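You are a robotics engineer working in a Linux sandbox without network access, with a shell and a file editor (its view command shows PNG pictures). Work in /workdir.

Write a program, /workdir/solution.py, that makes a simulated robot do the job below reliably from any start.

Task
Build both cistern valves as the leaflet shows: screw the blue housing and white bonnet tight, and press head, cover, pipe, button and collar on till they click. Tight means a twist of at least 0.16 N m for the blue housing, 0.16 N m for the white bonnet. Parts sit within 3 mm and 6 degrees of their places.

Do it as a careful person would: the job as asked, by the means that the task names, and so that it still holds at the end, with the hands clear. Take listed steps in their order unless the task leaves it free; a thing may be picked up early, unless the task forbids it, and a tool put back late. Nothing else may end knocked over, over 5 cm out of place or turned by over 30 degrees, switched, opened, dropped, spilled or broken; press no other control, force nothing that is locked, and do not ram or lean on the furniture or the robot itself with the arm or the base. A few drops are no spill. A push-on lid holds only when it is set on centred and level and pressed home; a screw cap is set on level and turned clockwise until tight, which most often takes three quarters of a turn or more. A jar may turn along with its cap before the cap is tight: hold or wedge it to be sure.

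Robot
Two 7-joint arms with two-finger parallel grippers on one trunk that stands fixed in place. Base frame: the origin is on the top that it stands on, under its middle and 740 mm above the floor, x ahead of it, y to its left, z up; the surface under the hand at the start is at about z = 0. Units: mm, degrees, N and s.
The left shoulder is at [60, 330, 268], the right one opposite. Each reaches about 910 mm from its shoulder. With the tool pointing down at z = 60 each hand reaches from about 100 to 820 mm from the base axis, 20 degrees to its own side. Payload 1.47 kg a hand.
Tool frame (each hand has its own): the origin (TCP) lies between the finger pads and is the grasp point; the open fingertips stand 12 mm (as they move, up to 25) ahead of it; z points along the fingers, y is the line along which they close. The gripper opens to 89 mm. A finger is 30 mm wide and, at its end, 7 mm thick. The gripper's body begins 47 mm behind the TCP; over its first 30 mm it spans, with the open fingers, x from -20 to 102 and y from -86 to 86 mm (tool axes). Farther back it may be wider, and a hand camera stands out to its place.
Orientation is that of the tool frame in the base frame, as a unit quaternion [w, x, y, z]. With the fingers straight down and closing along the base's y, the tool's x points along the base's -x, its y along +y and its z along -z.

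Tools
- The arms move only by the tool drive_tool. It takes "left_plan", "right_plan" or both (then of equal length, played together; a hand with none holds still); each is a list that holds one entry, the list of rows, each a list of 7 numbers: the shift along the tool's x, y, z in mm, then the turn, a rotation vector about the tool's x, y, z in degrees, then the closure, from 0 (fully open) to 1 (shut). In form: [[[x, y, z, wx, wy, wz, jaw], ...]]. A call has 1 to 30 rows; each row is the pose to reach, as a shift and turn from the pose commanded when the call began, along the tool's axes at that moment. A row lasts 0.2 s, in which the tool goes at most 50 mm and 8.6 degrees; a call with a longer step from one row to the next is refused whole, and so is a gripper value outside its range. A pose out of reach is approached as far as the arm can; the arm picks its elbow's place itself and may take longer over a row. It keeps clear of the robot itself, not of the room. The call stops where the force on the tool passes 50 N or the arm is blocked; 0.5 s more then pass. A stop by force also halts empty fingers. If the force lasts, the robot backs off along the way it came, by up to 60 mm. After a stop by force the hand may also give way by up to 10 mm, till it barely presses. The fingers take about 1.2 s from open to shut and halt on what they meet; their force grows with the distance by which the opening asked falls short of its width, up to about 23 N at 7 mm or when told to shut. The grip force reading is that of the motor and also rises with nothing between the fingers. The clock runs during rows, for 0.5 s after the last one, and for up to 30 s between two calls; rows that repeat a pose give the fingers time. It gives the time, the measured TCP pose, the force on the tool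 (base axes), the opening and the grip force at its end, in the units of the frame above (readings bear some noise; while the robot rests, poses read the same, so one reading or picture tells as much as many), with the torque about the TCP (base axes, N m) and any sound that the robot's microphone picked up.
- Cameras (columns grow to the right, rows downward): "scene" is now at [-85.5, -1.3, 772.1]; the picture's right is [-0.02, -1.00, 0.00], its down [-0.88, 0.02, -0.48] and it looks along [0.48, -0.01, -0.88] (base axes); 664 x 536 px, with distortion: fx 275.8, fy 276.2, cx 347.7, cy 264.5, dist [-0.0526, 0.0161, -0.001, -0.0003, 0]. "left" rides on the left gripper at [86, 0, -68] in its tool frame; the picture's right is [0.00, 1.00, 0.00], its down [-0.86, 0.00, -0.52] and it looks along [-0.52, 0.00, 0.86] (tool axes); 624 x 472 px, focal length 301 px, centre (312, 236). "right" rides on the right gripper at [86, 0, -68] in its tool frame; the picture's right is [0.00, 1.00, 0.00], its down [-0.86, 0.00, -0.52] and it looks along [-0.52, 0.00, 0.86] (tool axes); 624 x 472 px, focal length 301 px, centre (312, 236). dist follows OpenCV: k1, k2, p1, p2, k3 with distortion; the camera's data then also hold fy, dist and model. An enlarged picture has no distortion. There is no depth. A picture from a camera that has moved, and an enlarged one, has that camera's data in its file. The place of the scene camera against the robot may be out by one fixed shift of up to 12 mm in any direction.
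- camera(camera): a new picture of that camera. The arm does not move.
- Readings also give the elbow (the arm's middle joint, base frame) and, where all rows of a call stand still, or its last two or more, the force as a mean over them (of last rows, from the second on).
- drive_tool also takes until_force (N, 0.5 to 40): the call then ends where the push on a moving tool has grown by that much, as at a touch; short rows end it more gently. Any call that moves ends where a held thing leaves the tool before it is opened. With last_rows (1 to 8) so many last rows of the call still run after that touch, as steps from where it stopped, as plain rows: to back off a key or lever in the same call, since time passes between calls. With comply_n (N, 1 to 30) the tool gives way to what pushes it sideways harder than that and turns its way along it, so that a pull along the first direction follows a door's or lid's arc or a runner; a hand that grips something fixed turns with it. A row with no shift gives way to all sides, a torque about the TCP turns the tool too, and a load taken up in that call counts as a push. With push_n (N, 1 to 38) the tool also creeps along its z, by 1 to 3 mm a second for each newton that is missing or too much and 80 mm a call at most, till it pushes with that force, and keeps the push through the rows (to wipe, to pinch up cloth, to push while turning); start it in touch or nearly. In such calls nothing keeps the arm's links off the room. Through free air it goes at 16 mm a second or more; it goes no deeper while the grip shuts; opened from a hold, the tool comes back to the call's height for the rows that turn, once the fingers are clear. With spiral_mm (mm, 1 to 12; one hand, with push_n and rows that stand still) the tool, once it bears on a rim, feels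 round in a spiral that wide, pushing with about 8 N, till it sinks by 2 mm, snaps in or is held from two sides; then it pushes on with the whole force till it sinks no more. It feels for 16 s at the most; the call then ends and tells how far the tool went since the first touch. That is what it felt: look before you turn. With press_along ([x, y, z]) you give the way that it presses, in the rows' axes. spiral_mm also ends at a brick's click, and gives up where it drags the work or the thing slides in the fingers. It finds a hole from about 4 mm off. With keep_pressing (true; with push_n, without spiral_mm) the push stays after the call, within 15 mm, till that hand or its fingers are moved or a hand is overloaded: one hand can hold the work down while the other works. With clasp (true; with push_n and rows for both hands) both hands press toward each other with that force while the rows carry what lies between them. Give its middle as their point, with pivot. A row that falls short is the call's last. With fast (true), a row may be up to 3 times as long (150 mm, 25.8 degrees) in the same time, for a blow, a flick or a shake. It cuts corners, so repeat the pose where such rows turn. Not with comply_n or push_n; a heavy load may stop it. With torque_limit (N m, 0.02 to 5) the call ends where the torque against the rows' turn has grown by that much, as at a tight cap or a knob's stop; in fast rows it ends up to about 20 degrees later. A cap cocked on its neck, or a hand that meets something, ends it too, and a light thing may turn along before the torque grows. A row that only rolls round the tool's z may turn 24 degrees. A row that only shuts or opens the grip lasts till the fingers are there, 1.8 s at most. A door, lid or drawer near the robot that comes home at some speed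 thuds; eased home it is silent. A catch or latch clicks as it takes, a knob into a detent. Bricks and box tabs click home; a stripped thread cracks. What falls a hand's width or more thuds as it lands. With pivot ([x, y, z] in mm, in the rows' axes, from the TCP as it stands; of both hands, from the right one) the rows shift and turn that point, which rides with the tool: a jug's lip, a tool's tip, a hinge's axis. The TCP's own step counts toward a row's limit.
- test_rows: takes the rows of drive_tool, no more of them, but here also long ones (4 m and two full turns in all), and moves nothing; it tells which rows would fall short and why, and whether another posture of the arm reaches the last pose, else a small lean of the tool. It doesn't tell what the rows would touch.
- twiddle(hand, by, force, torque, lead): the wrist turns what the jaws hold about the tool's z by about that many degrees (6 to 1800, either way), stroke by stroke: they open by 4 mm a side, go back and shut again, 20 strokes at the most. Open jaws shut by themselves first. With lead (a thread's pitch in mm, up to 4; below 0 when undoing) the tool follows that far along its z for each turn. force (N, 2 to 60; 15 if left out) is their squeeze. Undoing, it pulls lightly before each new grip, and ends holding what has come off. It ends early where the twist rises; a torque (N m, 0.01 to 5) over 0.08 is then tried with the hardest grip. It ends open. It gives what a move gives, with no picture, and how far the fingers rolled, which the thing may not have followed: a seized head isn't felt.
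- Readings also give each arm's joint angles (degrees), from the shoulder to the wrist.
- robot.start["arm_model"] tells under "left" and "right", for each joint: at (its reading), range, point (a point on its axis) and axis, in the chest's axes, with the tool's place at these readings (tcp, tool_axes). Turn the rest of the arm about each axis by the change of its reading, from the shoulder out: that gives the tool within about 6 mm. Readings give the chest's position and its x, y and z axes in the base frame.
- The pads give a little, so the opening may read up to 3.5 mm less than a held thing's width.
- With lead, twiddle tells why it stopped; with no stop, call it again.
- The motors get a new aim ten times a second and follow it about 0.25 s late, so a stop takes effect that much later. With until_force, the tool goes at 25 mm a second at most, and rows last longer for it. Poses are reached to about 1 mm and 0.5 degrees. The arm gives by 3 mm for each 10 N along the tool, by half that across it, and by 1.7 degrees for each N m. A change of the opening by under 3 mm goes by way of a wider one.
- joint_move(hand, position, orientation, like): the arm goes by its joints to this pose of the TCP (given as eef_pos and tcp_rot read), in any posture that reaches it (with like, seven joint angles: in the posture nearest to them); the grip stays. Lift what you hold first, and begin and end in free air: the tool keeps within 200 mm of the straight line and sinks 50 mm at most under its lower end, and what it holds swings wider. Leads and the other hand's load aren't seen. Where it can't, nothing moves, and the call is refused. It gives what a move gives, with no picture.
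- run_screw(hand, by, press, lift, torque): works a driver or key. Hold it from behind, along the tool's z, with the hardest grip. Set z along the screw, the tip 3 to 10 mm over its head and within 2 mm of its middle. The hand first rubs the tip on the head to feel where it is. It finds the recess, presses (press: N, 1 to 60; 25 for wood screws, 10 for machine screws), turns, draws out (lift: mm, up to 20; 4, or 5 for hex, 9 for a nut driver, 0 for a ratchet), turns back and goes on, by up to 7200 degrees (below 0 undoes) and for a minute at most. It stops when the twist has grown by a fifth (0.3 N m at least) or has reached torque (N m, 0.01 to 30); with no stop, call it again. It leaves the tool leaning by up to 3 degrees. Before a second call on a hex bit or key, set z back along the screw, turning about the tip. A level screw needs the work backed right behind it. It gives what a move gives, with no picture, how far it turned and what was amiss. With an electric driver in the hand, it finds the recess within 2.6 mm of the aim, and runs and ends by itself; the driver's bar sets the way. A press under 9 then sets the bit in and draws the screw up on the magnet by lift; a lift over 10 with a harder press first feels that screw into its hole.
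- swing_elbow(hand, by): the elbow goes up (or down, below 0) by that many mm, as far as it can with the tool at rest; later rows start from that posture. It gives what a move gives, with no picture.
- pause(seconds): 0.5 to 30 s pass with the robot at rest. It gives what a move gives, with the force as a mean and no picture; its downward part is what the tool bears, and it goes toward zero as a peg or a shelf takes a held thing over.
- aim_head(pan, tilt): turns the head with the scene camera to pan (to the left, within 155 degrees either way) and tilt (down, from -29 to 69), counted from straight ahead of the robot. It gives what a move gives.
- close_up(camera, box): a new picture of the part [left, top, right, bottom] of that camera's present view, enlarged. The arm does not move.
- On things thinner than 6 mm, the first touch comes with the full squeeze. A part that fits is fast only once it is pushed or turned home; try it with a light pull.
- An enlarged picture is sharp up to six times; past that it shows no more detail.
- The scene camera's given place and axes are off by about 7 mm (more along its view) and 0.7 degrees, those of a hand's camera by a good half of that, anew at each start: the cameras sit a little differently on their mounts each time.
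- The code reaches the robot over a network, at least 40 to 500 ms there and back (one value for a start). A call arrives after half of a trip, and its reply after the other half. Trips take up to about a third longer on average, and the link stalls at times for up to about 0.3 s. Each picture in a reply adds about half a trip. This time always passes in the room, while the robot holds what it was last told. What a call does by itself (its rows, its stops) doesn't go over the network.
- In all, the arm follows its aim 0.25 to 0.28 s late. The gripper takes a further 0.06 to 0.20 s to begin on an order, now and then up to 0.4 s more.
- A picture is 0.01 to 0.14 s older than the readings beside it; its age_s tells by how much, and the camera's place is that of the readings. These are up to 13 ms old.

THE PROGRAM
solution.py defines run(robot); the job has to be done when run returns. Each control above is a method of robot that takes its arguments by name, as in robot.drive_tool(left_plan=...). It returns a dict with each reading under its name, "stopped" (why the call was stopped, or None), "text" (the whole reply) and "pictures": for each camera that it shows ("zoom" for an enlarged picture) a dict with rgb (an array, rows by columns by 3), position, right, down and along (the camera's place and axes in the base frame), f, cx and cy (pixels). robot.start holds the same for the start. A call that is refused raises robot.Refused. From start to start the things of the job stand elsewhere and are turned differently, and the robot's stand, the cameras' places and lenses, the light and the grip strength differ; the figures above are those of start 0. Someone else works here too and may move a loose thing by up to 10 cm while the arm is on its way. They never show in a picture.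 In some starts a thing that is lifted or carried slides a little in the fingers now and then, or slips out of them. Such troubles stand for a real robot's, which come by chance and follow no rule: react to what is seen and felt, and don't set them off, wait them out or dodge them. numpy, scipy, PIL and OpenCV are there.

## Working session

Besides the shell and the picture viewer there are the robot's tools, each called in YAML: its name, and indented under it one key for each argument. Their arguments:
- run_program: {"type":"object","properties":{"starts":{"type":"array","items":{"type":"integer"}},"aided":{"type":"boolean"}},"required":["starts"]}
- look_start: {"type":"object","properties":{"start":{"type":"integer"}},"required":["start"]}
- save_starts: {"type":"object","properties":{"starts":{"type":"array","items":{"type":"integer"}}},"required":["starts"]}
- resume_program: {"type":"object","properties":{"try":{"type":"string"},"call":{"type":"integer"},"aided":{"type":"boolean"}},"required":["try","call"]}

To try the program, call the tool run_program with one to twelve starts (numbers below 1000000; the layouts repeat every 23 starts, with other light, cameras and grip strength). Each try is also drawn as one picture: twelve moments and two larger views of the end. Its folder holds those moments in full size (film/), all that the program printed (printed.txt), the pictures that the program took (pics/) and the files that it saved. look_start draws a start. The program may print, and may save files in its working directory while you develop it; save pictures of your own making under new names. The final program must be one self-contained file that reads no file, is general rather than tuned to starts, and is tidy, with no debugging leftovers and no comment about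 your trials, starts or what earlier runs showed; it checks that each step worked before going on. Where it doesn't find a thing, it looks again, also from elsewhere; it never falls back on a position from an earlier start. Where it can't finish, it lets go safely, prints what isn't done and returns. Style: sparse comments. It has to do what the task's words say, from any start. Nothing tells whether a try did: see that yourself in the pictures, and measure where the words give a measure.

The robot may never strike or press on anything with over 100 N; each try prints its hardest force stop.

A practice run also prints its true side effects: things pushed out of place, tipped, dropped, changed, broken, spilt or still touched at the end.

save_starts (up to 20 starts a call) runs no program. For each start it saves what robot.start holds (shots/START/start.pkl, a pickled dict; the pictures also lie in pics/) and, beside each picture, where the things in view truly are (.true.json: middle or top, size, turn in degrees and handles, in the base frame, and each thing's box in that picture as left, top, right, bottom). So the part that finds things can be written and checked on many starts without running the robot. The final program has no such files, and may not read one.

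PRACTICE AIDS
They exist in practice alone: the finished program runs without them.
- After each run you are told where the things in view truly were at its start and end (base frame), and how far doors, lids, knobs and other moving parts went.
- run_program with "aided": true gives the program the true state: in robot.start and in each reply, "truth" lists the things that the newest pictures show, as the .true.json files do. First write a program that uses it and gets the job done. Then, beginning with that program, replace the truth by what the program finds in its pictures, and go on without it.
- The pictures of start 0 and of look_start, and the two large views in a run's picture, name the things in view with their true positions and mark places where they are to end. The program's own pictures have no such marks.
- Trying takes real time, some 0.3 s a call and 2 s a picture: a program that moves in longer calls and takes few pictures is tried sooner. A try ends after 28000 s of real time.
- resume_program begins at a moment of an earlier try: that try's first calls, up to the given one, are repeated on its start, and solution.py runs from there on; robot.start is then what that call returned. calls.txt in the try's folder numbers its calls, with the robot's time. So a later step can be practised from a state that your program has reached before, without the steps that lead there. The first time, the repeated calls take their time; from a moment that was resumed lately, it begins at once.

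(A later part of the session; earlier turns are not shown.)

```bash
cd /workdir; cat src/d_plan.py
```

```text
@dataclass(frozen=True, eq=False)
class Hold:
    """A part between the fingers: its foot in the tool frame, and the tilt at which it is upright."""
    arm: Arm
    part: Part
    foot: np.ndarray
    lean: float

    @property
    def axis(self):
        return attitude(0, self.lean).T @ UP

    @property
    def square(self):
        """Whether the part's axis is the tool's."""
        return abs(self.lean) < 3 and abs((self.foot + self.axis * self.part.grips[0])[0]) < 2.5

    def body(self, pose=None):
        p, R = pose or self.arm.pose()
        return Body(self.part, p + R @ self.foot, R @ self.axis)

    def stance(self, foot, yaw, tip=0.0):
        """The stance that has the part's foot there and its top tipped by `tip` toward the yaw."""
        tilt = wrap(self.lean + tip)
        return foot - attitude(yaw, tilt) @ self.foot, yaw, tilt

    def seen_at(self, body):
        p, R = self.arm.pose()
        middle, axis = R.T @ (body.middle - p) * [1, 0, 1], unit(R.T @ body.axis * [1, 0, 1])
        return replace(self, foot=middle - axis * self.part.height / 2, lean=np.degrees(np.arctan2(axis[0], -axis[2])))


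@dataclass(frozen=True)
class Move:
    """A stance for picking or placing, how cramped it is, the opening that fits there, and the way out from over it."""
    hold: Hold
    stance: tuple
    cramp: float
    opening: float
    climb: list = None

    def pose(self, hold):
        """The tool's pose that puts the part in the same place after it has slid in the fingers."""
        _, yaw, tilt = self.stance
        return pose_of(hold.stance(self.hold.body(pose_of(self.stance)).foot, yaw, tilt - self.hold.lean))


def hand_gaps(cloud, pose, widths, enough=13.0):
    """For each opening, the least distance from the hand to a cloud of points; below zero inside it."""
    x, y, z = pose[1].T @ (cloud - pose[0]).T
    y = abs(y)
    near = (z < 26 + enough) & (y < 87 + enough) & (abs(x - 26) < 85 + enough)
    q = np.stack([x[near], y[near], z[near]])
    for width in widths:
        gap = enough
        for box in hand_boxes(width):
            out = np.maximum(box[0::2, None] - q, q - box[1::2, None])
            out = out[:, out.max(0) < gap]
            gap = (np.linalg.norm(np.maximum(out, 0), axis=0) + np.minimum(out.max(0), 0)).min(initial=gap)
        yield float(gap)


def body_gap(cloud, body):
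    q = (cloud - body.foot) @ body.frame.T
    out = np.maximum(np.hypot(q[:, 0], q[:, 1]) - body.shape.radius, abs(q[:, 2] - body.shape.height / 2) - body.shape.height / 2)
    return float(out.min())


def hand_drop(tilt, width):
    """How far the lowest corner of the hand hangs under the TCP."""
    boxes, R = hand_boxes(width), attitude(0, tilt)
    return -float(((boxes[:, :2] * R[2, 0]).min(1) + (boxes[:, 4:] * R[2, 2]).min(1)).min())


def cheapest(options, assess, accept):
    """Best-first search: `assess` adds to an option's cost or rules it out, `accept` has the last word."""
    heap = [(cost, i, False, option) for i, (cost, option) in enumerate(options)]
    heapq.heapify(heap)
    while heap:
        cost, i, assessed, option = heapq.heappop(heap)
        if assessed and (result := accept(option)):
            return result
        if not assessed and (result := assess(option)):
            heapq.heappush(heap, (cost + result[0], i, True, result[1]))
    return None


def strain(arm, stance):
    """A cost for stances near the limits of the arm; infinite beyond them."""
    p, R = pose_of(stance)
    wrist = p - WRIST * R[:, 2]
    radius, reach, elbow_room = arm.radius(wrist), np.linalg.norm(wrist - arm.base - 268 * UP), apart(wrist, arm.neighbour)
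    if radius < 165 or reach > 740 or wrist[2] < 110 or abs(arm.bearing(p)) > 150 or elbow_room < 250:
        return np.inf
    roll = arm.side * (stance[1] - arm.bearing(p))
    crowding = max(0, 150 - arm.radius(p + R @ [100, 0, -80])) / 30 + max(0, 300 - min(elbow_room, apart(p, arm.neighbour))) / 25
    return max(0, 250 - radius) / 25 + max(0, reach - 560) / 50 + abs(roll - 110) / 200 + crowding


class Planner:
    """Finds grips, stances and ways for one part.

    `make_way` readies the arms before a way is tested. Ways begin with the `departure`, if there is one."""

    def __init__(self, scene, arms, part, make_way, departure=None):
        self.scene, self.arms, self.part = scene, arms, part
        self.make_way, self.departure = make_way, departure
        self.skins = [(thing, thing.skin()) for thing in scene.things(part)]
        self.cloud = np.concatenate([skin for _, skin in self.skins])
        self.ceiling, self.refusals = scene.ceiling(), []

    def is_clear(self, stance, hold, margin=8.0):
        pose = pose_of(stance)
        if hold and body_gap(self.cloud, hold.body(pose)) < margin:
            return False
        return min(hand_gaps(self.cloud, pose, (18, 70), margin)) >= margin

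    def clears(self, arm, stances, hold):
        return all(self.is_clear(stance, hold) for stance in arm.steps(stances, step=15, twist=10))

    def climbs(self, arm, stance, hold):
        """Ways from a stance up over everything and out into the open, the likelier one first."""
        p, R = pose_of(stance)
        below = max(hand_drop(stance[2], 18), -hold.body((0 * p, R)).bottom if hold else 0)
        top, out = max(self.ceiling + 25 + below - p[2], 0), arm.way_out(stance)
        if not out.any():
            return [[stance, shifted(stance, top * UP)]]
        rises = sorted({min(rise, top) for rise in (0, 25, 60, 110, top)})
        ways = [[shifted(stance, shift) for shift in (0, rise * UP, rise * UP + out, top * UP + out)] for rise in rises]
        ways = [way for way in ways[:-1] if self.clears(arm, way[1:], hold)][:1] + ways[-1:]
        return ways if arm.radius(p - WRIST * R[:, 2]) < 205 else ways[::-1]

    def way(self, arm, climb, hold=None):
        """Stances from the present one, over everything, and down the climb."""
        start = self.departure or [arm.stance()]
        for extra in (0, 50, 110):
            ends = [shifted(stance, extra * UP) for stance in (start[-1], climb[-1])]
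            if self.clears(arm, ends, hold):
                break
        return start + ends + climb[::-1]

    def lowered(self, way, hold):
        """The way let down as far as the things along it allow, so that a part that slips has little height to fall."""
        stances, heights = hold.arm.steps([hold.arm.stance(), *way], step=25), []
        for stance in stances:
            z = stance[0][2]
            room, drop = min(hold.body(pose_of(stance)).bottom, z - hand_drop(stance[2], hold.part.width)) - 18, 0
            while drop + 12 < room and self.is_clear(shifted(stance, -(drop + 12) * UP), hold, 18.0):
                drop += 12
            heights.append(z - drop)
        heights[-1] = stances[-1][0][2]
        heights = np.minimum(np.maximum.accumulate(heights), np.maximum.accumulate(heights[::-1])[::-1])
        low = []
        for i, (p, yaw, tilt) in enumerate(stances):
            stance = np.array([p[0], p[1], min(heights[max(i - 1, 0):i + 2].max(), p[2])]), yaw, tilt
            if not low or np.linalg.norm(stance[0] - low[-1][0]) + abs(yaw - low[-1][1]) + abs(tilt - low[-1][2]) > 12:
                low.append(stance)
        return low + stances[-1:]

    def routed(self, move, lift, held):
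        """The move with a climb down which the arm can come to `lift` over it, or None."""
        arm, (p, yaw, tilt) = move.hold.arm, move.stance
        refused = [stance for refuser, stance in self.refusals if refuser is arm]
        if len(refused) > 30 or any(apart(s[0], p) < 25 and abs(s[1] - yaw) < 16 and abs(s[2] - tilt) < 6 for s in refused):
            return None
        self.make_way(arm)
        for climb in self.climbs(arm, shifted(move.stance, lift * UP), move.hold):
            if arm.reaches(self.way(arm, climb, move.hold if held else None) + [move.stance]):
                return replace(move, climb=climb)
        self.refusals.append((arm, move.stance))
        return None

    def room(self, stance, cloud, mating=None, slack=0.0):
        """The cost of a stance's closeness to other things, and the opening to use there."""
        pose, width = pose_of(stance), self.part.width
        if stance[0][2] - hand_drop(stance[2], width) < 0.7 - slack:
            return None
        gaps = []
        for gap in hand_gaps(cloud, pose, (width, width + 8, width + 16)):
            if gap < 1.2 - slack / 2:
                break
            gaps.append(min(gaps + [gap]))
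        if len(gaps) < 2 or mating is not None and min(hand_gaps(mating, pose, (width, width + 8), 2.0)) < 0.6 - slack:
            return None
        return min((0.25 * max(0, 12 - gap) + max(0, 4 - gap) + (extra < 16), width + extra) for extra, gap in zip((8, 16), gaps[1:]))

    def upright_holds(self, arm):
        part = self.part
        top = next(top for _, _, top in part.sections if top > part.grips[0] + 1)
        for lean in (0, -12, 12, -22, 22, -31, 31):
            for rank, grip in enumerate(part.grips):
                for x in (0, -5, 5, -9, 9, -12, 12):
                    height = grip + 15 * abs(np.sin(np.radians(lean))) + x * np.sin(np.radians(lean))
                    foot = np.array([x, 0, fingertip(part.width)]) - height * attitude(0, lean).T @ UP
                    if top - height > 3.5:
                        yield abs(lean) / 12 + 0.8 * rank + abs(x) / 8 + max(0, abs(x) - 9) / 2 + 0.6 * max(0, 7 - top + height), Hold(arm, part, foot, lean)

    def fallen_holds(self, arm, tips):
        part = self.part
        low, top = next((low, top) for _, low, top in part.sections if top > part.grips[0] + 1)
        for lean in {round(wrap(tilt - tip)) for tilt in (-33, -20, 0, 20, 40, 50, 57, 64) for tip in tips}:
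            for share in (0.15, 0.5, 0.7, 0.85):
                for x in (0, -6, 6, -11, 11):
                    for depth in (1, 3, 7, 12):
                        height = low + share * (top - low)
                        foot = np.array([x, 0, fingertip(part.width) - depth]) - height * attitude(0, lean).T @ UP
                        cost = abs(share - 0.55) * 2 + abs(x) / 8 + (12 - depth) / 4
                        yield cost, Hold(arm, part, foot, lean)

    def yaws(self, arm, spot):
        """Yaws within the wrist's range, in steps that include those square with the plate."""
        offset = arm.side * (self.scene.plate.yaw - arm.bearing(spot)) % 10
        return [arm.yaw_at(spot, roll + offset) for roll in range(10, 341, 10)]

    def headings(self, arm, body):
        """The (yaw, tip) pairs at which the fingers close across the body's axis."""
        if not 4 < body.lean < 176:
            return [(yaw, 180.0 * round(body.lean / 180)) for yaw in self.yaws(arm, body.foot)]
        way = np.degrees(np.arctan2(body.axis[1], body.axis[0]))
        rolls = [(arm.side * (way + half - arm.bearing(body.foot))) % 360 for half in (0, 180)]
        return [(arm.yaw_at(body.foot, roll), s * body.lean) for roll, s in zip(rolls, (1, -1)) if 8 < roll < 352]

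    def poses_for(self, hold, goal, slack=0.0):
        """The (tip, height of the foot) at which this hold can put the part down for that goal."""
        if goal == 'post':
            return [(0.0, self.part.seat)] if -36 < hold.lean < 92 else []
        poses = []
        for lean, height in self.part.rests():
            if (lean < 1) if goal == 'stand' else (78 < lean < 100):
                for tip in {lean, -lean}:
                    z = height - np.cos(np.radians(lean)) * self.part.height / 2
                    p, _, tilt = hold.stance(z * UP, 0, tip)
                    if -37 - slack < tilt < 66 + slack and p[2] - hand_drop(tilt, self.part.width) > 1 - slack:
                        poses.append((tip, z))
        return poses

    def free_spots(self, arm):
        """Bare places in the middle of the table that suit this arm and the one nearest the post."""
        post = self.scene.post(self.part.post).foot
        other = min(self.arms, key=lambda a: abs(a.radius(post) - 380))
        spots = [np.array([x, y, 0.0]) for x in range(160, 521, 30) for y in range(-420, 421, 30)]
        rated = []
        for spot in spots:
            gap = apart(self.cloud[::3], spot).min() - self.part.radius
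            if gap > 30:
                rated.append((max(0, 90 - gap) / 15 + sum(max(0, abs(a.radius(spot) - 400) - 90) / 40 for a in (arm, other)), len(rated), spot))
        return [(cost, spot) for cost, _, spot in sorted(rated)[:12]]

    def stances(self, hold, goal, spot, slack=0.0):
        """The (strain, stance) pairs that put the held part down at that spot."""
        arm, options = hold.arm, []
        for tip, z in self.poses_for(hold, goal, slack):
            for yaw in self.yaws(arm, spot):
                stance = hold.stance(spot * [1, 1, 0] + z * UP - heading(yaw) * np.sin(np.radians(tip)) * self.part.height / 2, yaw, tip)
                options.append((strain(arm, stance), stance))
        return [option for option in options if option[0] < np.inf]

    def placing(self, hold, goal, held=True):
        """The best move to the goal. A part that is already held may pass closer than was planned."""
        part, slack, mating, cloud = self.part, 2.5 * held, None, self.cloud
        if goal == 'post':
            spots, lift = [(0, self.scene.post(part.post).foot)], part.entry - part.seat + 20
            own = np.array([isinstance(thing, Body) and apart(thing.foot, spots[0][1]) < 5 for thing, _ in self.skins])
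            mating, cloud = (np.concatenate([skin for (_, skin), pick in zip(self.skins, side) if pick]) for side in (own, ~own))
        else:
            spots, lift = self.free_spots(hold.arm), 12 + part.span

        def assess(stance):
            room = self.room(stance, cloud, mating, slack)
            return room and (room[0], Move(hold, stance, *room))

        options = [(cost + more, stance) for cost, spot in spots for more, stance in self.stances(hold, goal, spot, slack)]
        return cheapest(options, assess, lambda move: self.routed(move, lift, held))

    def onward(self, hold, goal):
        """What it will cost to go on to the goal with this hold."""
        if goal != 'post':
            return 0 if self.poses_for(hold, goal) else np.inf
        least = min((cost for cost, _ in self.stances(hold, goal, self.scene.post(self.part.post).foot)), default=np.inf)
        return least + 3 * (self.part.joint == 'screw' and not hold.square)

    def picking(self, body, goal, square=False, misses=()):
        """The best grasp, other than the misses, from which the body can go on to the goal; if square, along its axis."""
        own, cloud, options, dead_ends = body.skin(3.0), self.cloud[apart(self.cloud, body.middle) < 340], [], set()
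        for arm in self.arms:
            headings = self.headings(arm, body)
            holds = self.upright_holds(arm) if body.lean < 35 else self.fallen_holds(arm, {tip for _, tip in headings})
            for cost, hold in holds:
                if (hold.square or not square) and (onward := self.onward(hold, goal)) < np.inf:
                    for yaw, tip in headings[::1 if body.lean < 35 or len(headings) < 3 else 3]:
                        stance = hold.stance(body.foot, yaw, tip)
                        if -37 < stance[2] < 66 and (effort := strain(arm, stance)) < np.inf:
                            options.append((cost + effort + onward, (hold, stance)))

        def assess(option):
            hold, stance = option
            room = hold not in dead_ends and self.room(stance, cloud)
            if room and min(hand_gaps(own, pose_of(stance), [self.part.width + 4], 2.0)) > 0.5:
                return room[0], Move(hold, stance, *room)

        def accept(move):
            p, _, tilt = move.stance
            lift = max(own[:, 2].max() + 15 + hand_drop(tilt, 18) - p[2], 35)
            if move.hold in dead_ends or not (move := self.routed(move, lift, held=False)):
                return None
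            if self.placing(move.hold, goal, held=False):
                return move
            dead_ends.add(move.hold)

        self.refusals = list(misses)
        return cheapest(options, assess, accept)

    def dragging(self, body):
        """The stroke of the shut fingers on the part's top that takes it farthest into the open: (move, stroke)."""
        skin, cloud = body.skin(2.0), self.cloud[apart(self.cloud, body.middle) < 340]
        touch = skin[skin[:, 2] > body.top - 1.5].mean(0) * [1, 1, 0] + (body.top + fingertip(0)) * UP
        walls, along = cloud[cloud[:, 2] > body.bottom + 3], unit(body.axis * [1, 1, 0])
        before, options = body_gap(walls, body), []
        for way in np.degrees(np.arctan2(along[1], along[0])) + np.arange(0, 360, 30):
            for offset in (-10, -4, 2, 8):
                stroke = 2 * (14 - offset) * heading(way)
                # A part that rolls goes half as far as the fingers.
                shift = (stroke + along * (stroke @ along)) / 2 if 45 < body.lean < 135 else stroke
                halfway, after = (body_gap(walls, body.moved(share * shift)) for share in (0.5, 1))
                if halfway > before - 1 and after > before + 4:
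                    for arm in self.arms:
                        for half in (0, 180):
                            p = touch + offset * heading(way)
                            stance = p, arm.yaw_at(p, arm.side * (way + half - arm.bearing(p)) % 360), 0.0
                            if 8 < arm.side * (stance[1] - arm.bearing(p)) < 345 and (effort := strain(arm, stance)) < np.inf:
                                options.append((effort - min(after, 30) / 3, (arm, stance, stroke)))

        def assess(option):
            arm, stance, stroke = option
            gap = min(next(hand_gaps(cloud, pose_of(shifted(stance, share * stroke)), [0])) for share in (0, 0.5, 1))
            if gap > 1.2:
                return max(0, 4 - gap), (Move(Hold(arm, self.part, np.zeros(3), 0.0), stance, 0, 0), stroke)

        def accept(option):
            return (move := self.routed(option[0], 20, held=False)) and (move, option[1])

        self.refusals = []
        return cheapest(options, assess, accept)
```

```bash
cd /workdir; cat src/e_job.py
```

```text
# Stances as (bearing, radius, height, roll, tilt).
PARK = (50, 380, 340, 120, 0)
SURVEY = ((-40, 450, 360, 40, 15), (10, 400, 360, 20, 15), (-15, 380, 360, 105, 15),
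          (30, 330, 360, 150, 15), (-45, 310, 360, 225, 15), (-20, 400, 360, 280, 15))
SECOND_SURVEY = ((35, 420, 330, 30, 20), (-10, 520, 340, 60, 20), (-35, 560, 340, 120, 20), (-60, 420, 330, 170, 20),
                 (-65, 290, 320, 260, 10), (0, 300, 320, 180, 10), (60, 300, 320, 140, 10))
TIGHT, STEPS_PER_PART = 0.22, 16
THREAD_PITCH, THREAD_LENGTH = 3.0, 9.0


class Job:
    def __init__(self, robot):
        self.link = Link(robot)
        self.arms = [Arm(self.link, name) for name in SIDE]
        self.scene = Scene([arm.base for arm in self.arms])
        self.hold, self.secured = None, set()
        self.tries, self.examined, self.misses = dict.fromkeys(PARTS, STEPS_PER_PART), defaultdict(list), []

    # Looking

    def look(self, arm, points=None):
        """A picture from the hand camera, enlarged on the points if there are any."""
        camera, pose = self.scene.cameras[arm.name], arm.pose()
        if points is None:
            picture = self.link.call('camera', camera=arm.name)['pictures'][arm.name]
        else:
            picture = self.link.call('close_up', camera=arm.name, box=arm.frame(points))['pictures']['zoom']
        return View(picture, camera, pose, arm.width)

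    def close_look(self, arm, body, margin=12.0):
        return self.look(arm, np.concatenate([body.skin(15.0) + shift for shift in margin * np.r_[np.eye(3), -np.eye(3)]]))

    def survey(self, stances):
        views = []
        for arm in self.arms:
            self.make_way(arm)
            for stance in stances:
                way = arm.over(arm.polar(*stance), 320)
                if arm.reaches(way):
                    arm.travel(way, STROKE)
                    views.append(self.look(arm))
        return views

    def circle(self, arm, spot, height, points, beyond=-25):
        """Pictures of the points round a spot, from three sides."""
        self.make_way(arm)
        views, planner = [], self.planner(None)
        for rolls in sorted(((30, 60, 10), (140, 110, 170), (250, 220, 285, 320)), reverse=arm.read('joint angles')[6] > -40):
            for roll in rolls:
                yaw = arm.yaw_at(spot, roll)
                p = spot * [1, 1, 0] + beyond * heading(yaw) + height * UP
                p += heading(arm.bearing(p)) * (np.clip(arm.radius(p), 260, 600) - arm.radius(p))
                way = arm.over((p + arm.way_out((p, yaw, 0)), yaw, 0), height)
                if arm.sees(points.mean(0), way[-1]) and planner.clears(arm, way, None) and arm.reaches(way):
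                    arm.travel(way, STROKE)
                    views.append(self.look(arm, points))
                    break
        return views

    def nearest_arm(self, point):
        return min(self.arms, key=lambda arm: abs(arm.radius(point) - 330))

    def explore(self):
        scene, views = self.scene, []
        for stances in (SURVEY, SECOND_SURVEY):
            views += self.survey(stances)
            if scene.find_fixture(views):
                break
        else:
            raise Setback('the fixture was not found')
        outline = np.concatenate([thing.skin(20.0) for thing in scene.fixture()])
        outline += 25 * unit(outline - scene.plate.middle)
        close = [view for arm in self.arms[::-1] for view in self.circle(arm, scene.plate.middle, 290, outline)]
        scene.calibrate(views + close)
        scene.find_furniture(views)
        scene.find_missing(views)
        if len(scene.parts) < len(PARTS):
            views += self.survey(SECOND_SURVEY)
            scene.find_missing(views)
        scene.calibrate(views + close)
        scene.remember(views)

    def examine(self, part, place):
        """Takes close pictures of a place from all sides. Returns whether they show the part."""
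        scene, views = self.scene, []
        region = place + (part.span + 22) * np.r_[np.eye(3), -np.eye(3)]
        scene.parts.pop(part, None)
        for arm in sorted(self.arms, key=lambda arm: arm is not self.nearest_arm(place)):
            views += self.circle(arm, place, scene.ceiling() + 50, region, beyond=50)
            if seen := scene.pose_near(part, place, views):
                scene.parts[part] = seen
            if seen or sum(view.shows(place[None], scene.things())[0] for view in views) > 2:
                break
        return part in scene.parts

    def search(self, part):
        """Looks for a part on its post and all over the table, first where it has not looked yet."""
        scene = self.scene
        for stances in (SURVEY, SECOND_SURVEY):
            views = self.survey(stances)
            if scene.find_on_post(part, views):
                self.inspect(self.nearest_arm(scene.home(part).foot), part, at_hand=False)
            places = scene.candidates(part, views)
            places.sort(key=lambda place: sum(apart(place, other) < 15 for other in self.examined[part]))
            for place in places[:4]:
                if part not in scene.parts:
                    self.examined[part].append(place)
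                    self.examine(part, place)
            if part in scene.parts:
                return self.find_again([body for body in scene.overlapped(scene.parts[part]) if body in scene.parts.values()])
        self.tries[part] -= STEPS_PER_PART // 3
        raise Setback(f'the {part.name} was not found')

    def find_again(self, bodies):
        for body in bodies:
            del self.scene.parts[body.shape]
        for body in bodies:
            self.search(body.shape)

    def check_neighbours(self, arm, part):
        """Finds again any loose part that is no longer where it stood."""
        scene, view = self.scene, self.look(arm)
        gone = [body for other, body in scene.parts.items() if other is not part and not scene.is_started(other) and scene.denies(body, view)]
        if gone:
            self.find_again(gone)
            raise Setback('things have been moved')

    def inspect(self, arm, part, at_hand=True):
        """Notes where on its post the part sits, if it is there."""
        scene = self.scene
        region = np.concatenate([scene.home(part, z).skin(15.0) for z in (part.seat - 10, part.seat + 25)])
        region += 10 * unit((region - scene.home(part).foot) * [1, 1, 0])
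        views = [self.look(arm, region)] if at_hand else []
        if not (views and scene.find_on_post(part, views) and scene.is_home(part)):
            views += self.circle(arm, scene.home(part).foot, scene.ceiling() + 65, region)
            if not (views and scene.find_on_post(part, views)):
                scene.parts.pop(part, None)

    # Moving

    def park(self, arm):
        stance = arm.polar(*PARK)
        if np.linalg.norm(arm.pose()[0] - stance[0]) > 15:
            self.rise(arm)
            arm.travel(arm.over(stance, 300))
        if abs(arm.read('joint angles')[2]) > 40:
            arm.straighten()

    def make_way(self, arm):
        for other in self.arms:
            if other is not arm:
                self.park(other)
        if not self.hold:
            self.rise(arm)

    def planner(self, part, departure=None, parts=None):
        scene = self.scene if parts is None else self.scene.with_parts(parts)
        return Planner(scene, self.arms, part, self.make_way, departure)

    def rise(self, arm):
        if self.scene.plate:
            hold = self.hold if self.hold and self.hold.arm is arm else None
            climbs = self.planner(hold and hold.part).climbs(arm, arm.stance(), hold)
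            if np.linalg.norm(climbs[0][-1][0] - arm.pose()[0]) > 11:
                arm.travel(climbs[0] if len(climbs) == 1 or arm.reaches(climbs[0]) else climbs[1])

    def gripping(self, hold):
        return any(abs(hold.arm.width - 2 * r + 0.6) < 3.2 for r, _ in hold.part.steps)

    def keep(self):
        """Makes sure that the part is still between the fingers."""
        hold = self.hold
        if not self.gripping(hold):
            raise Setback(f'the {hold.part.name} has left the fingers')

    def release(self, opening):
        hold, self.hold = self.hold, None
        self.scene.parts[hold.part] = hold.body()
        hold.arm.grip(opening)

    def withdraw(self, arm, part):
        """Straight up, till the fingers are over the part and whatever it sits on."""
        body, (p, _, tilt) = self.scene.parts[part], arm.stance()
        top = max(thing.top for thing in self.scene.things() if isinstance(thing, Body) and apart(thing.middle, body.middle) < 8)
        arm.go(p + UP * max(top + 15 + hand_drop(tilt, 18) - p[2], 15))

    # Picking and placing

    def pick(self, move, planner):
        hold, scene = move.hold, self.scene
        arm, part, (p, R) = hold.arm, hold.part, pose_of(move.stance)
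        body = scene.parts[part]
        arm.travel(planner.way(arm, move.climb), move.opening)
        self.check_neighbours(arm, part)
        seen = scene.confirm(body, self.close_look(arm, body, 18))
        if not seen:
            del scene.parts[part]
            raise Setback(f'the {part.name} is not where it was')
        scene.parts[part] = seen
        self.examined[part].clear()
        if np.linalg.norm(seen.middle - body.middle) > 3.5 or angle(seen.axis, body.axis) > 6:
            raise Setback(f'the {part.name} has shifted')
        p = p + seen.middle - body.middle
        self.misses.append((arm, move.stance))
        if not arm.go(p + 12 * UP, R, step=20) or not arm.go(p + 2 * UP, R, until_force=12):
            raise Setback(f'the hand met something beside the {part.name}')
        arm.go(p, R)
        arm.grip(0)
        self.hold = hold.seen_at(seen)
        del scene.parts[part]
        self.keep()
        self.misses.clear()
        aside = scene.plate.escape(seen.skin(3.0), 3.0)
        if aside.any() and seen.bottom < PLATE_TOP / 2 and not scene.plate.covers(seen.middle):
            # The plate's edge overhangs.
            if not arm.follow([(p + aside + rise * UP, R) for rise in (1, 1, 10, 20, 32)], until_force=12):
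                raise Setback(f'the {part.name} caught on the plate')

    def check_hold(self):
        """Measures how the part sits in the fingers."""
        self.keep()
        hold = self.hold
        seen = self.scene.track(hold.body(), self.close_look(hold.arm, hold.body(), 16), hold.arm.pose()[1])
        if seen:
            self.hold = hold.seen_at(seen)

    def carry(self, goal, climb):
        """Brings the held part over its goal. Returns the tool's pose there and the opening to let go with."""
        arm = self.hold.arm
        here = arm.pose()[0]
        departure = [shifted(stance, (here - climb[0][0]) * [1, 1, 0]) for stance in climb]
        planner = self.planner(self.hold.part, departure)
        move = planner.placing(self.hold, goal)
        if not move:
            raise Setback(f'the {self.hold.part.name} cannot be put down from this grip')
        way = planner.way(arm, move.climb, self.hold)
        if self.hold.body().lean < 35 and arm.reaches(low := planner.lowered(way, self.hold)):
            way = low
        arm.travel(way)
        self.check_hold()
        return *move.pose(self.hold), move.opening

    def set_down(self, goal, climb):
        arm, part = self.hold.arm, self.hold.part
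        p, R, opening = self.carry(goal, climb)
        arm.go(p - 4 * UP, R, step=3, until_force=3)
        self.keep()
        self.release(opening)
        body = self.scene.parts[part]
        self.withdraw(arm, part)
        self.examine(part, body.middle)

    def press(self, force, way=-UP, rows=4, **options):
        arm = self.hold.arm
        arm.still(rows, push_n=force, press_along=(arm.pose()[1].T @ way).tolist(), **options)
        self.keep()

    def lower(self, height):
        """Slides the held part down its post till its foot is at that height. It feels round only on a rim."""
        arm, part = self.hold.arm, self.hold.part
        spirals = [3, 3, 6]

        def left():
            return self.hold.body().foot[2] - height

        for _ in range(8):
            arm.go(arm.pose()[0] - (left() + 0.5) * UP, step=5, until_force=5)
            self.keep()
            stop = left()
            if stop > 2.5:
                self.press(5)
            if left() > max(stop - 3, 2.5):
                self.check_hold()
                if left() < min(7.5, part.entry - part.seat - 3):
                    return
                if not spirals:
                    break
                self.press(7, rows=1, spiral_mm=spirals.pop(0))
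            if left() < -5:
                break
            if left() < 2.5:
                return
        raise Setback(f'the {part.name} did not go on')

    def click(self):
        """Presses the held part home. Where no snap is heard, a light pull tells whether it is fast."""
        for force in (9, 13, 17):
            if 'snap' not in self.link.heard:
                self.press(force)
        height = self.hold.body().foot[2]
        if 'snap' not in self.link.heard:
            self.press(2.5, UP, rows=1)
        if self.hold.body().foot[2] < height + 3:
            self.secured.add(self.hold.part)

    def tighten(self):
        arm, part = self.hold.arm, self.hold.part
        if part in self.secured:
            # It went tight short of its seat, so its thread has to be started anew.
            self.secured.remove(part)
            self.link.call('twiddle', hand=arm.name, by=-540, force=30, lead=-THREAD_PITCH)
        for _ in range(4):
            reply = self.link.call('twiddle', hand=arm.name, by=720, force=20, torque=TIGHT, lead=THREAD_PITCH)
            arm.jaw = arm.closure(arm.width)
            if 'torque asked' in reply['text']:
                self.secured.add(part)
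            if 'stopped' in reply['text']:
                return

    def fit(self, climb=None):
        """Puts the held part on its post (it is there already if no climb is given), makes it fast and lets go."""
        arm, part = self.hold.arm, self.hold.part
        opening = part.width + 10
        if climb:
            p, R, opening = self.carry('post', climb)
            arm.settle(p + (part.entry - part.seat + 6) * UP, R)
        height = part.seat + THREAD_LENGTH * (part.joint == 'screw')
        if self.hold.body().foot[2] > height + 1:
            self.lower(height)
        if part is SPRING:
            arm.settle(arm.pose()[0] + (self.scene.home(part).foot - self.hold.body().foot) * [1, 1, 0])
        if part.joint == 'click':
            self.click()
        if part.joint == 'screw' and self.hold.square:
            self.tighten()
        self.release(max(opening, arm.width))
        self.withdraw(arm, part)
        self.inspect(arm, part)

    # The job

    def bring(self, part, goals):
        """Takes the part to the first of the goals that it can be gripped for. Returns whether there was one."""
        planner = self.planner(part)
        for goal in goals:
            if move := planner.picking(self.scene.parts[part], goal, misses=self.misses):
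                self.pick(move, planner)
                self.fit(move.climb) if goal == 'post' else self.set_down(goal, move.climb)
                return True
        return False

    def clear_posts(self):
        """Moves out the parts that would be hard to reach once the posts beside them are built up."""
        scene = self.scene
        for i, part in enumerate(PARTS):
            body = scene.parts.get(part)
            if body and part is not ROD and any(apart(body.foot, scene.post(name).foot) < 95 for name in POSTS):
                built = {other: scene.home(other) for other in PARTS[:i]}
                then = self.planner(part, parts=scene.parts | built).picking(body, 'post')
                if not then or then.cramp > 3.5:
                    now = self.planner(part).picking(body, 'stand')
                    if now and (not then or now.cramp < then.cramp - 1):
                        self.bring(part, ['stand'])

    def clear_round(self, body, goals):
        """Moves a loose neighbour that blocks the grip on a part. Returns whether there was one."""
        parts = self.scene.parts
        for other in sorted(parts.values(), key=lambda other: apart(other.middle, body.middle))[1:4]:
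            if other.bottom < 2 and other.lean < 4:
                planner = self.planner(body.shape, parts={part: rest for part, rest in parts.items() if rest is not other})
                if any(planner.picking(body, goal) for goal in goals) and self.bring(other.shape, ['stand']):
                    return True
        return False

    def drag(self, body):
        """Draws a part that offers no grip into the open. Returns whether there was a way to."""
        part, planner = body.shape, self.planner(body.shape)
        if apart(body.middle, self.scene.home(part).foot) < 10 or not (plan := planner.dragging(body)):
            return False
        move, stroke = plan
        arm, (p, R) = move.hold.arm, pose_of(move.stance)
        arm.travel(planner.way(arm, move.climb), 0)
        arm.go(p - 5 * UP, R, step=4, until_force=3)
        arm.go(arm.pose()[0] + stroke, step=4, push_n=3, until_force=10)
        arm.go(arm.pose()[0] + 30 * UP)
        self.examine(part, body.middle + 0.6 * stroke)
        return True

    def step(self, part):
        scene = self.scene
        if part not in scene.parts:
            return self.search(part)
        body, planner = scene.parts[part], self.planner(part)
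        if scene.is_started(part) and (move := planner.picking(body, 'post', square=part.joint == 'screw')):
            self.pick(move, planner)
            return self.fit()
        can_stand = part is not ROD
        goals = ['post'] * (body.lean < 35 or not can_stand) + ['stand'] * can_stand + ['lie'] * (body.lean >= 35)
        if not (self.bring(part, goals) or not self.misses and (self.clear_round(body, goals) or self.drag(body))):
            self.misses.clear()
            del scene.parts[part]
            raise Setback(f'no grip on the {part.name} was found')

    def let_go(self):
        """Sets the held part down on a free spot or, failing that, on whatever is under it."""
        hold = self.hold
        hold.arm.still(3)
        for goal in ('stand', 'lie'):
            try:
                if self.hold and self.gripping(hold):
                    self.rise(hold.arm)
                    self.set_down(goal, [hold.arm.stance()])
            except Setback as setback:
                print(setback)
        if self.hold:
            if hold.arm.width > 4:
                hold.arm.go(hold.arm.pose()[0] - hold.body().bottom * UP, step=8, until_force=3)
            self.hold = None
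            hold.arm.grip(hold.part.width + 10)

    def recover(self):
        """Gets the hands empty and clear after a setback."""
        if self.hold:
            with suppress(Exception):
                self.let_go()
        for arm in self.arms:
            try:
                self.rise(arm)
            except Setback:
                arm.straighten()

    def undone(self):
        return [part for part in PARTS if not (self.scene.is_home(part) and (part.joint == 'loose' or part in self.secured))]

    def attempt(self, action, *arguments):
        try:
            action(*arguments)
        except Exception as setback:
            print(f'Setback: {setback}')
            self.recover()

    def build(self):
        self.attempt(self.clear_posts)
        while (undone := self.undone()) and self.tries[part := undone[0]] > 0:
            self.tries[part] -= 1
            self.link.heard.clear()
            self.attempt(self.step, part)
            if 'pop' in self.link.heard:
                self.secured -= {other for other in PARTS if other.joint == 'click' and other.post == part.post}

    def run(self):
        for _ in range(2):
            if not self.scene.first_views:
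                self.attempt(self.explore)
        if self.scene.first_views:
            self.build()
        for arm in self.arms:
            self.attempt(self.park, arm)
        left = [part.name for part in self.undone()]
        print('Not done: ' + ', '.join(left) if left else 'Both valves are built.')


def run(robot):
    Job(robot).run()
```

```bash
cd /workdir; cat src/b_vision.py | head -330
```

```text
# Colours as log(red/green), log(blue/green) and log brightness over the table's: middle, spread.
TABLE_TINT = np.array([0.27, -0.28, 0.0])
COLOURS = {
    'table': ((0.27, -0.28, -0.1), (0.07, 0.08, 0.6)),
    'white': ((0.03, -0.05, 0.65), (0.08, 0.09, 0.35)),
    'grey': ((0.02, -0.01, 0.2), (0.07, 0.08, 0.35)),
    'neutral': ((0.0, 0.0, 0.4), (0.09, 0.1, 0.9)),
    'black': ((0.06, -0.06, -1.3), (0.1, 0.11, 0.45)),
    'teal': ((-0.7, -0.1, -0.2), (0.3, 0.11, 0.7)),
    'green': ((-0.42, -0.52, -0.25), (0.2, 0.15, 0.7)),
    'blue': ((-0.2, 0.35, -0.45), (0.25, 0.22, 0.6)),
    'purple': ((0.5, 0.65, -0.45), (0.22, 0.3, 0.6)),
    'red': ((1.1, -0.18, -0.45), (0.3, 0.14, 0.6)),
    'yellow': ((0.19, -0.95, 0.1), (0.1, 0.28, 0.6)),
    'orange': ((0.58, -0.72, 0.05), (0.15, 0.25, 0.45)),
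    'brass': ((0.42, -0.85, -0.5), (0.25, 0.25, 0.8)),
    'wood': ((0.22, -0.4, 0.65), (0.08, 0.12, 0.25)),
    'steel': ((0.06, -0.06, 0.0), (0.09, 0.1, 0.8)),
    'chrome': ((0.07, -0.07, 0.1), (0.09, 0.1, 0.8)),
}


def sample(image, pixels):
    flat = np.clip(pixels, -10, 3000).reshape(len(pixels), -1, 2).astype(np.float32)
    values = cv2.remap(image, flat[..., 0], flat[..., 1], cv2.INTER_LINEAR)
    return values.reshape(pixels.shape[:-1] + image.shape[2:])


def behind_cylinders(points, eye, cylinders, slack=0.4):
    start, axis, radius, length = cylinders[:, :3], cylinders[:, 3:6], cylinders[:, 6], cylinders[:, 7]
    q, d = points[:, None] - start, (eye - points)[:, None]
    qz, dz = (q * axis).sum(2), (d * axis).sum(2) + 1e-9
    q, d = q - qz[..., None] * axis, d - dz[..., None] * axis
    a, b = (slack - qz) / dz, (length - slack - qz) / dz
    near, far = np.maximum(np.minimum(a, b), 0), np.minimum(np.maximum(a, b), 1)
    t = np.clip(-(q * d).sum(2) / ((d * d).sum(2) + 1e-9), near, far)
    return ((far > near) & (np.linalg.norm(q + t[..., None] * d, axis=2) < radius - slack)).any(1)


def behind_boxes(points, eye, origin, R, boxes):
    q, d = ((points - origin) @ R)[:, None], ((eye - points) @ R)[:, None] + 1e-9
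    a, b = (boxes[:, 0::2] - q) / d, (boxes[:, 1::2] - q) / d
    return (np.minimum(np.maximum(a, b).min(2), 1) > np.maximum(np.minimum(a, b).max(2), 0)).any(1)


class Camera:
    """How a hand camera truly sits on its mount (shift and turn in its own axes), and its colour cast."""

    def __init__(self):
        self.mount, self.table = np.zeros(6), None


class View:
    def __init__(self, picture, camera, tool, width):
        self.camera, self.tool, self.place = camera, tool, np.array(picture['position'], float)
        u, _, vt = np.linalg.svd([picture['right'], picture['down'], picture['along']])
        self.axes = u @ vt
        self.focal, self.centre = picture['f'], np.array([picture['cx'], picture['cy']]) - 0.5
        fingers = hand_boxes(width)[:5] + [0, 0, 0.5, 2, 0, 1]
        self.fingers = np.concatenate([fingers, fingers[:, [0, 1, 3, 2, 4, 5]] * [1, 1, -1, -1, 1, 1]])
        rgb = picture['rgb'].astype(np.float32)
        self.size = np.array(rgb.shape[1::-1])
        soft = cv2.GaussianBlur(np.sqrt(rgb + 8), (0, 0), 0.9)
        self.slopes = cv2.Sobel(soft, -1, 1, 0) / 8, cv2.Sobel(soft, -1, 0, 1) / 8
        r, g, b = cv2.split(np.log(cv2.GaussianBlur(rgb, (0, 0), 0.7) + 6))
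        tint = np.dstack([r - g, b - g, (r + g + b) / 3])
        brown = tint[(abs(tint[..., :2] - TABLE_TINT[:2]) < 0.14).all(2) & (tint[..., 2] > 3.6)]
        if len(brown) > 0.1 * r.size or camera.table is None:
            camera.table = np.median(brown, 0)
        self.tint = (tint - camera.table + TABLE_TINT).astype(np.float32)
        self.aim()

    def aim(self):
        self.eye = self.place + self.camera.mount[:3] @ self.axes
        self.R = turn(self.camera.mount[3:]) @ self.axes

    def project(self, points):
        q = (points - self.eye) @ self.R.T
        return self.centre + self.focal * q[..., :2] / np.maximum(q[..., 2:], 1)

    def scale(self, point):
        """Pixels per millimetre."""
        return self.focal / max((point - self.eye) @ self.R[2], 1)

    def jacobian(self, points):
        q = (points - self.eye) @ self.R.T
        return self.focal / q[..., 2:, None] * (self.R[:2] - (q[..., :2] / q[..., 2:])[..., None] * self.R[2])

    def frames(self, points):
        pixels = self.project(points)
        return ((pixels > 3) & (pixels < self.size - 4)).all(-1)

    def shows(self, points, things):
        seen = self.frames(points) & ~behind_boxes(points, self.eye, *self.tool, self.fingers)
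        seen &= ~behind_cylinders(points, self.eye, np.concatenate([NO_CYLINDERS] + [thing.cylinders() for thing in things]))
        for block in (thing for thing in things if isinstance(thing, Block)):
            box = np.outer(block.size / 2 - 1, [-1, 1]).reshape(1, 6)
            seen &= ~behind_boxes(points, self.eye, block.middle, block.R, box)
        return seen

    def free_pixels(self, known):
        """One where the picture shows neither the fingers nor a known thing."""
        free = np.ones(self.size[::-1], np.float32)
        corners = [np.stack(np.meshgrid(*box.reshape(3, 2)), -1).reshape(-1, 3) for box in self.fingers[[0, 1, 2, 5, 6, 7]]]
        for points in [self.tool[0] + c @ self.tool[1].T for c in corners] + [thing.skin(12.0) for thing in known]:
            points = points[(points - self.eye) @ self.R[2] > 20]
            if len(points):
                cv2.fillConvexPoly(free, cv2.convexHull(self.project(points).round().astype(np.int32)), 0)
        return cv2.erode(free, np.ones((3, 3), np.uint8))

    def likeness(self, colour, pixels=None):
        middle, spread = np.float32(COLOURS[colour])
        tint = self.tint if pixels is None else sample(self.tint, pixels)
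        return 1 / (1 + ((((tint - middle) / spread) ** 2).sum(-1) / 4) ** 2)

    def change_from(self, old):
        """From 0 to 1, how far each pixel differs from all near it in an older view from the same place."""
        near = np.ones((5, 5), np.uint8)
        beyond = np.maximum(self.tint - cv2.dilate(old.tint, near), cv2.erode(old.tint, near) - self.tint)
        return np.clip((beyond / [0.12, 0.12, 0.4]).max(2) - 0.3, 0, 1)

    def texture(self):
        """From 0 to 1, how clearly edges run in all directions round each pixel."""
        gx, gy = self.slopes
        xx, xy, yy = (cv2.GaussianBlur((a * b).sum(2), (0, 0), 3) for a, b in ((gx, gx), (gx, gy), (gy, gy)))
        return np.tanh(np.sqrt(np.maximum((xx + yy) / 2 - np.hypot((xx - yy) / 2, xy), 0)) / 0.8)

    def edges(self, thing, others):
        """The visible outline: points, pixels, normals in the picture, and the share that is in sight."""
        points, tangents = thing.outline(self.eye)
        front = ~behind_cylinders(points, self.eye, thing.cylinders())
        points, tangents = points[front], tangents[front]
        seen = self.shows(points, others)
        points, tangents = points[seen], tangents[seen]
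        along = unit(np.einsum('nij,nj->ni', self.jacobian(points), tangents))
        return points, self.project(points), along[:, ::-1] * [-1, 1], seen.mean()

    def strength(self, pixels, normals):
        """How clearly an edge with that normal runs through each pixel."""
        gx, gy = (sample(slope, pixels) for slope in self.slopes)
        nx, ny = normals[:, 0, None, None], normals[:, 1, None, None]
        return np.linalg.norm(gx * nx + gy * ny, axis=-1) - np.linalg.norm(gx * ny - gy * nx, axis=-1)

    def match(self, pixels, normals, reach):
        """Each pixel's distance to the picture's edge along its normal, and whether there is one."""
        offsets = np.linspace(-reach, reach, 2 * int(reach * 4) + 1)
        strength = self.strength(pixels[:, None] + offsets[:, None] * normals[:, None], normals)
        best = (strength * np.exp(-0.5 * (offsets / reach) ** 2)).argmax(1)
        found = (best > 0) & (best < len(offsets) - 1) & (strength[np.arange(len(best)), best] > 0.12)
        return offsets[best], found

    def residuals(self, thing, others, reach, slide=np.zeros(2)):
        """Outline points, the gaps to the picture's edges in mm, and the gaps' gradients."""
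        points, pixels, normals, _ = self.edges(thing, others)
        if len(points) < 8:
            return np.zeros((0, 3)), np.zeros(0), np.zeros((0, 3))
        scale = self.scale(thing.middle)
        gaps, found = self.match(pixels + slide, normals, max(reach * scale, 1.5))
        gradients = np.einsum('ni,nij->nj', normals, self.jacobian(points))
        return points[found], (gaps + normals @ slide)[found] / scale, gradients[found] / scale


def shift_grid(reach, step, directions):
    steps = np.arange(-int(reach / step), int(reach / step) + 1) * step
    return np.stack(np.meshgrid(*[steps] * len(directions)), -1).reshape(-1, len(directions)) @ np.array(directions)


def fit_of_shifts(thing, views, others, shifts):
    """How well the outline fits all views at each of the shifts."""
    total, weight = np.zeros(len(shifts)), 0.3
    for view in views:
        points, pixels, normals, share = view.edges(thing, others)
        if share > 0.22:
            every = slice(None, None, 1 + len(points) // 90)
            moved = view.project(points[every, None] + shifts)
            total += share * np.tanh(view.strength(moved, normals[every]) / 0.4).mean(0)
            weight += share
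    return total / weight


def best_shift(thing, views, others, shifts):
    fits = fit_of_shifts(thing, views, others, shifts)
    return shifts[fits.argmax()], fits.max()


def outline_fits(body, view, others):
    """For each visible point of the outline, how clearly the picture has an edge there; and the share in sight."""
    _, pixels, normals, share = view.edges(body, others)
    if share <= 0.22:
        return np.zeros(0), 0.0
    near = pixels[:, None] + np.array([-1, 0, 1])[:, None] * max(0.5, 0.4 * view.scale(body.foot)) * normals[:, None]
    return np.tanh(view.strength(near, normals).max(1) / 0.4), share


def evidence(body, views, others):
    """Grows with each stretch of the outline that the pictures show, and falls with each that they lack."""
    return sum((outline_fits(body, view, others)[0] - 0.45).sum() for view in views)


def agreement(body, views, others):
    """How well the pictures bear a body out, by outline and by colour, and how much of it was in sight."""
    skin = body.skin(4.0, 1.5)
    edge = colour = sight = 0.0
    for view in views:
        fits, share = outline_fits(body, view, others)
        seen = skin[view.shows(skin, [body] + others)] if share else []
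        if len(seen):
            edge += share * fits.mean()
            colour += share * view.likeness(body.shape.colour, view.project(seen)).mean()
            sight += share
    return edge / (sight + 0.05), colour / (sight + 0.05), sight


def solve(J, gaps, prior, rounds=5):
    """Robust least squares for J x = gaps, with a pull of x toward zero."""
    x = np.zeros(J.shape[1])
    for softness in np.geomspace(max(3 * np.median(abs(gaps)), 0.3), 0.3, rounds):
        weighted = J.T / (1 + ((gaps - J @ x) / softness) ** 2)
        x = np.linalg.solve(weighted @ J + np.diag(prior), weighted @ gaps)
    return x


def columns(points, gradients, middle, freedoms):
    return np.hstack([gradients, np.radians(np.cross(points - middle, gradients))]) @ freedoms.T


def refine(thing, views, others, freedoms, reaches=(2.0, 1.2, 0.8)):
    """Fits the outline to the pictures. A freedom is a shift in mm and a turn in degrees."""
    for reach in reaches:
        points, gaps, gradients = map(np.concatenate, zip(*[view.residuals(thing, others, reach) for view in views]))
        if len(gaps) < 12:
            break
        step = solve(columns(points, gradients, thing.middle, freedoms), gaps, np.full(len(freedoms), 0.05)) @ freedoms
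        thing = thing.moved(step[:3], step[3:])
    return thing


SLIDE, SHIFT, SLIDE_AND_TURN, FREE = np.eye(6)[:2], np.eye(6)[:3], np.eye(6)[[0, 1, 5]], np.eye(6)


def calibrate(cameras, views, groups, others, reach, slides=None):
    """Adjusts the cameras' mounts and the places of rigid groups of things together."""
    blocks, all_gaps = [], []
    for view in views:
        for g, group in enumerate(groups):
            for thing in group:
                if slides is not None and view not in slides:
                    continue
                points, gaps, gradients = view.residuals(thing, others, reach, slides[view] if slides else np.zeros(2))
                J = np.zeros((len(gaps), 6 * len(cameras) + 3 * len(groups)))
                c, k = 6 * cameras.index(view.camera), 6 * len(cameras) + 3 * g
                J[:, c:c + 3] = -gradients @ view.axes.T
                J[:, c + 3:c + 6] = np.radians(np.cross(points - view.eye, gradients)) @ view.R.T
                J[:, k:k + 3] = columns(points, gradients, group[0].middle, SLIDE_AND_TURN)
                blocks.append(J)
                all_gaps.append(gaps)
    J = np.concatenate(blocks)
    x = solve(J, np.concatenate(all_gaps), np.full(J.shape[1], 0.05), rounds=8)
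    for camera, step in zip(cameras, x[:6 * len(cameras)].reshape(-1, 6)):
        camera.mount = camera.mount + step
    for view in views:
        view.aim()
    steps = x[6 * len(cameras):].reshape(-1, 3) @ SLIDE_AND_TURN
    return [group[0].moved(step[:3], step[3:]) for group, step in zip(groups, steps)]


class EdgeMap:
    """A view's edges round a place, coarse and sorted by direction, for trying many poses at once."""
    CELL, BINS = 2.0, 8

    def __init__(self, view, shape, middle, shifts):
        self.view, self.zoom = view, 1 / (self.CELL * view.scale(middle))
        offsets = np.round((view.project(middle + shifts) - view.project(middle)) * self.zoom).astype(int)
        self.offsets, self.corner = (offsets - offsets.min(0)).T, offsets.min(0)
        window = self.offsets.max(1) + 1
        self.pad = int(window.max() + 2 * shape.span / self.CELL)
        own = 1.0 if shape.shiny else 0.3 + 0.7 * np.minimum(2 * cv2.dilate(view.likeness(shape.colour), np.ones((7, 7))), 1)
        gx, gy = view.slopes
        disc = cv2.getStructuringElement(cv2.MORPH_ELLIPSE, (2 * int(0.7 / self.zoom) + 1,) * 2)
        layers = []
        for nx, ny, _ in map(heading, np.arange(self.BINS) * 180 / self.BINS):
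            strength = np.linalg.norm(gx * nx + gy * ny, axis=-1) - np.linalg.norm(gx * ny - gy * nx, axis=-1)
            spread = cv2.dilate(np.float32(own * np.tanh(np.maximum(strength, 0) / 0.4)), disc)
            layer = cv2.resize(spread, None, fx=self.zoom, fy=self.zoom, interpolation=cv2.INTER_AREA)
            layer = np.maximum(layer, 0.7 * cv2.dilate(layer, np.ones((3, 3))))
            layers.append(np.pad(layer - 0.45, self.pad))
        self.windows = sliding_window_view(np.array(layers), window[::-1], (1, 2))

    def evidence(self, body):
        """For each of the shifts."""
        _, pixels, normals, _ = self.view.edges(body, [])
        bins = np.round(np.arctan2(normals[:, 1], normals[:, 0]) / np.pi * self.BINS).astype(int) % self.BINS
        columns, rows = (pixels * self.zoom).astype(int).T + self.corner[:, None] + self.pad
        return self.windows[bins, rows, columns].sum(0)[self.offsets[1], self.offsets[0]]


def all_axes(part):
    """Directions for a part's axis, the closer together the longer it is."""
    step, axes = min(500 / part.span, 22.5), []
    for lean in np.linspace(0, 180, 2 * round(90 / step) + 1):
        long = part.height > 3 * part.radius
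        if (lean <= 90 or not part.reversible) and not (long and 15 < min(lean, 180 - lean) < 50):
            count = max(round(360 / step * np.sin(np.radians(lean))), 1)
            axes += [turn(heading(360 * k / count) * lean) @ UP for k in range(count)]
    return axes


def rough_poses(part, middle, views, reach, count):
    """The poses near a place that fit the views best, however the part lies."""
    level = shift_grid(reach, 2.0, SHIFT[:2, :3])
    heights = np.arange(2, PLATE_TOP + 14 + part.span, 2.0)
    shifts = (level[:, None] + (heights - middle[2])[:, None] * UP).reshape(-1, 3)
    maps, poses = [EdgeMap(view, part, middle, shifts) for view in views], []
    for axis in all_axes(part):
        body = Body.about(part, middle, axis)
        bottoms = body.bottom + shifts[:, 2]
        scores = np.where((bottoms > -2) & (bottoms < PLATE_TOP + 14), sum(edges.evidence(body) for edges in maps), -np.inf)
        poses.append((scores.max(), body.moved(shifts[scores.argmax()])))
    return [body for _, body in sorted(poses, key=lambda pose: -pose[0])[:count]]


def spaced(places, gap):
    """The places without those that lie near an earlier one."""
    kept = []
    for place in places:
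        if all(apart(place, other) > gap for other in kept):
            kept.append(place)
    return kept
```

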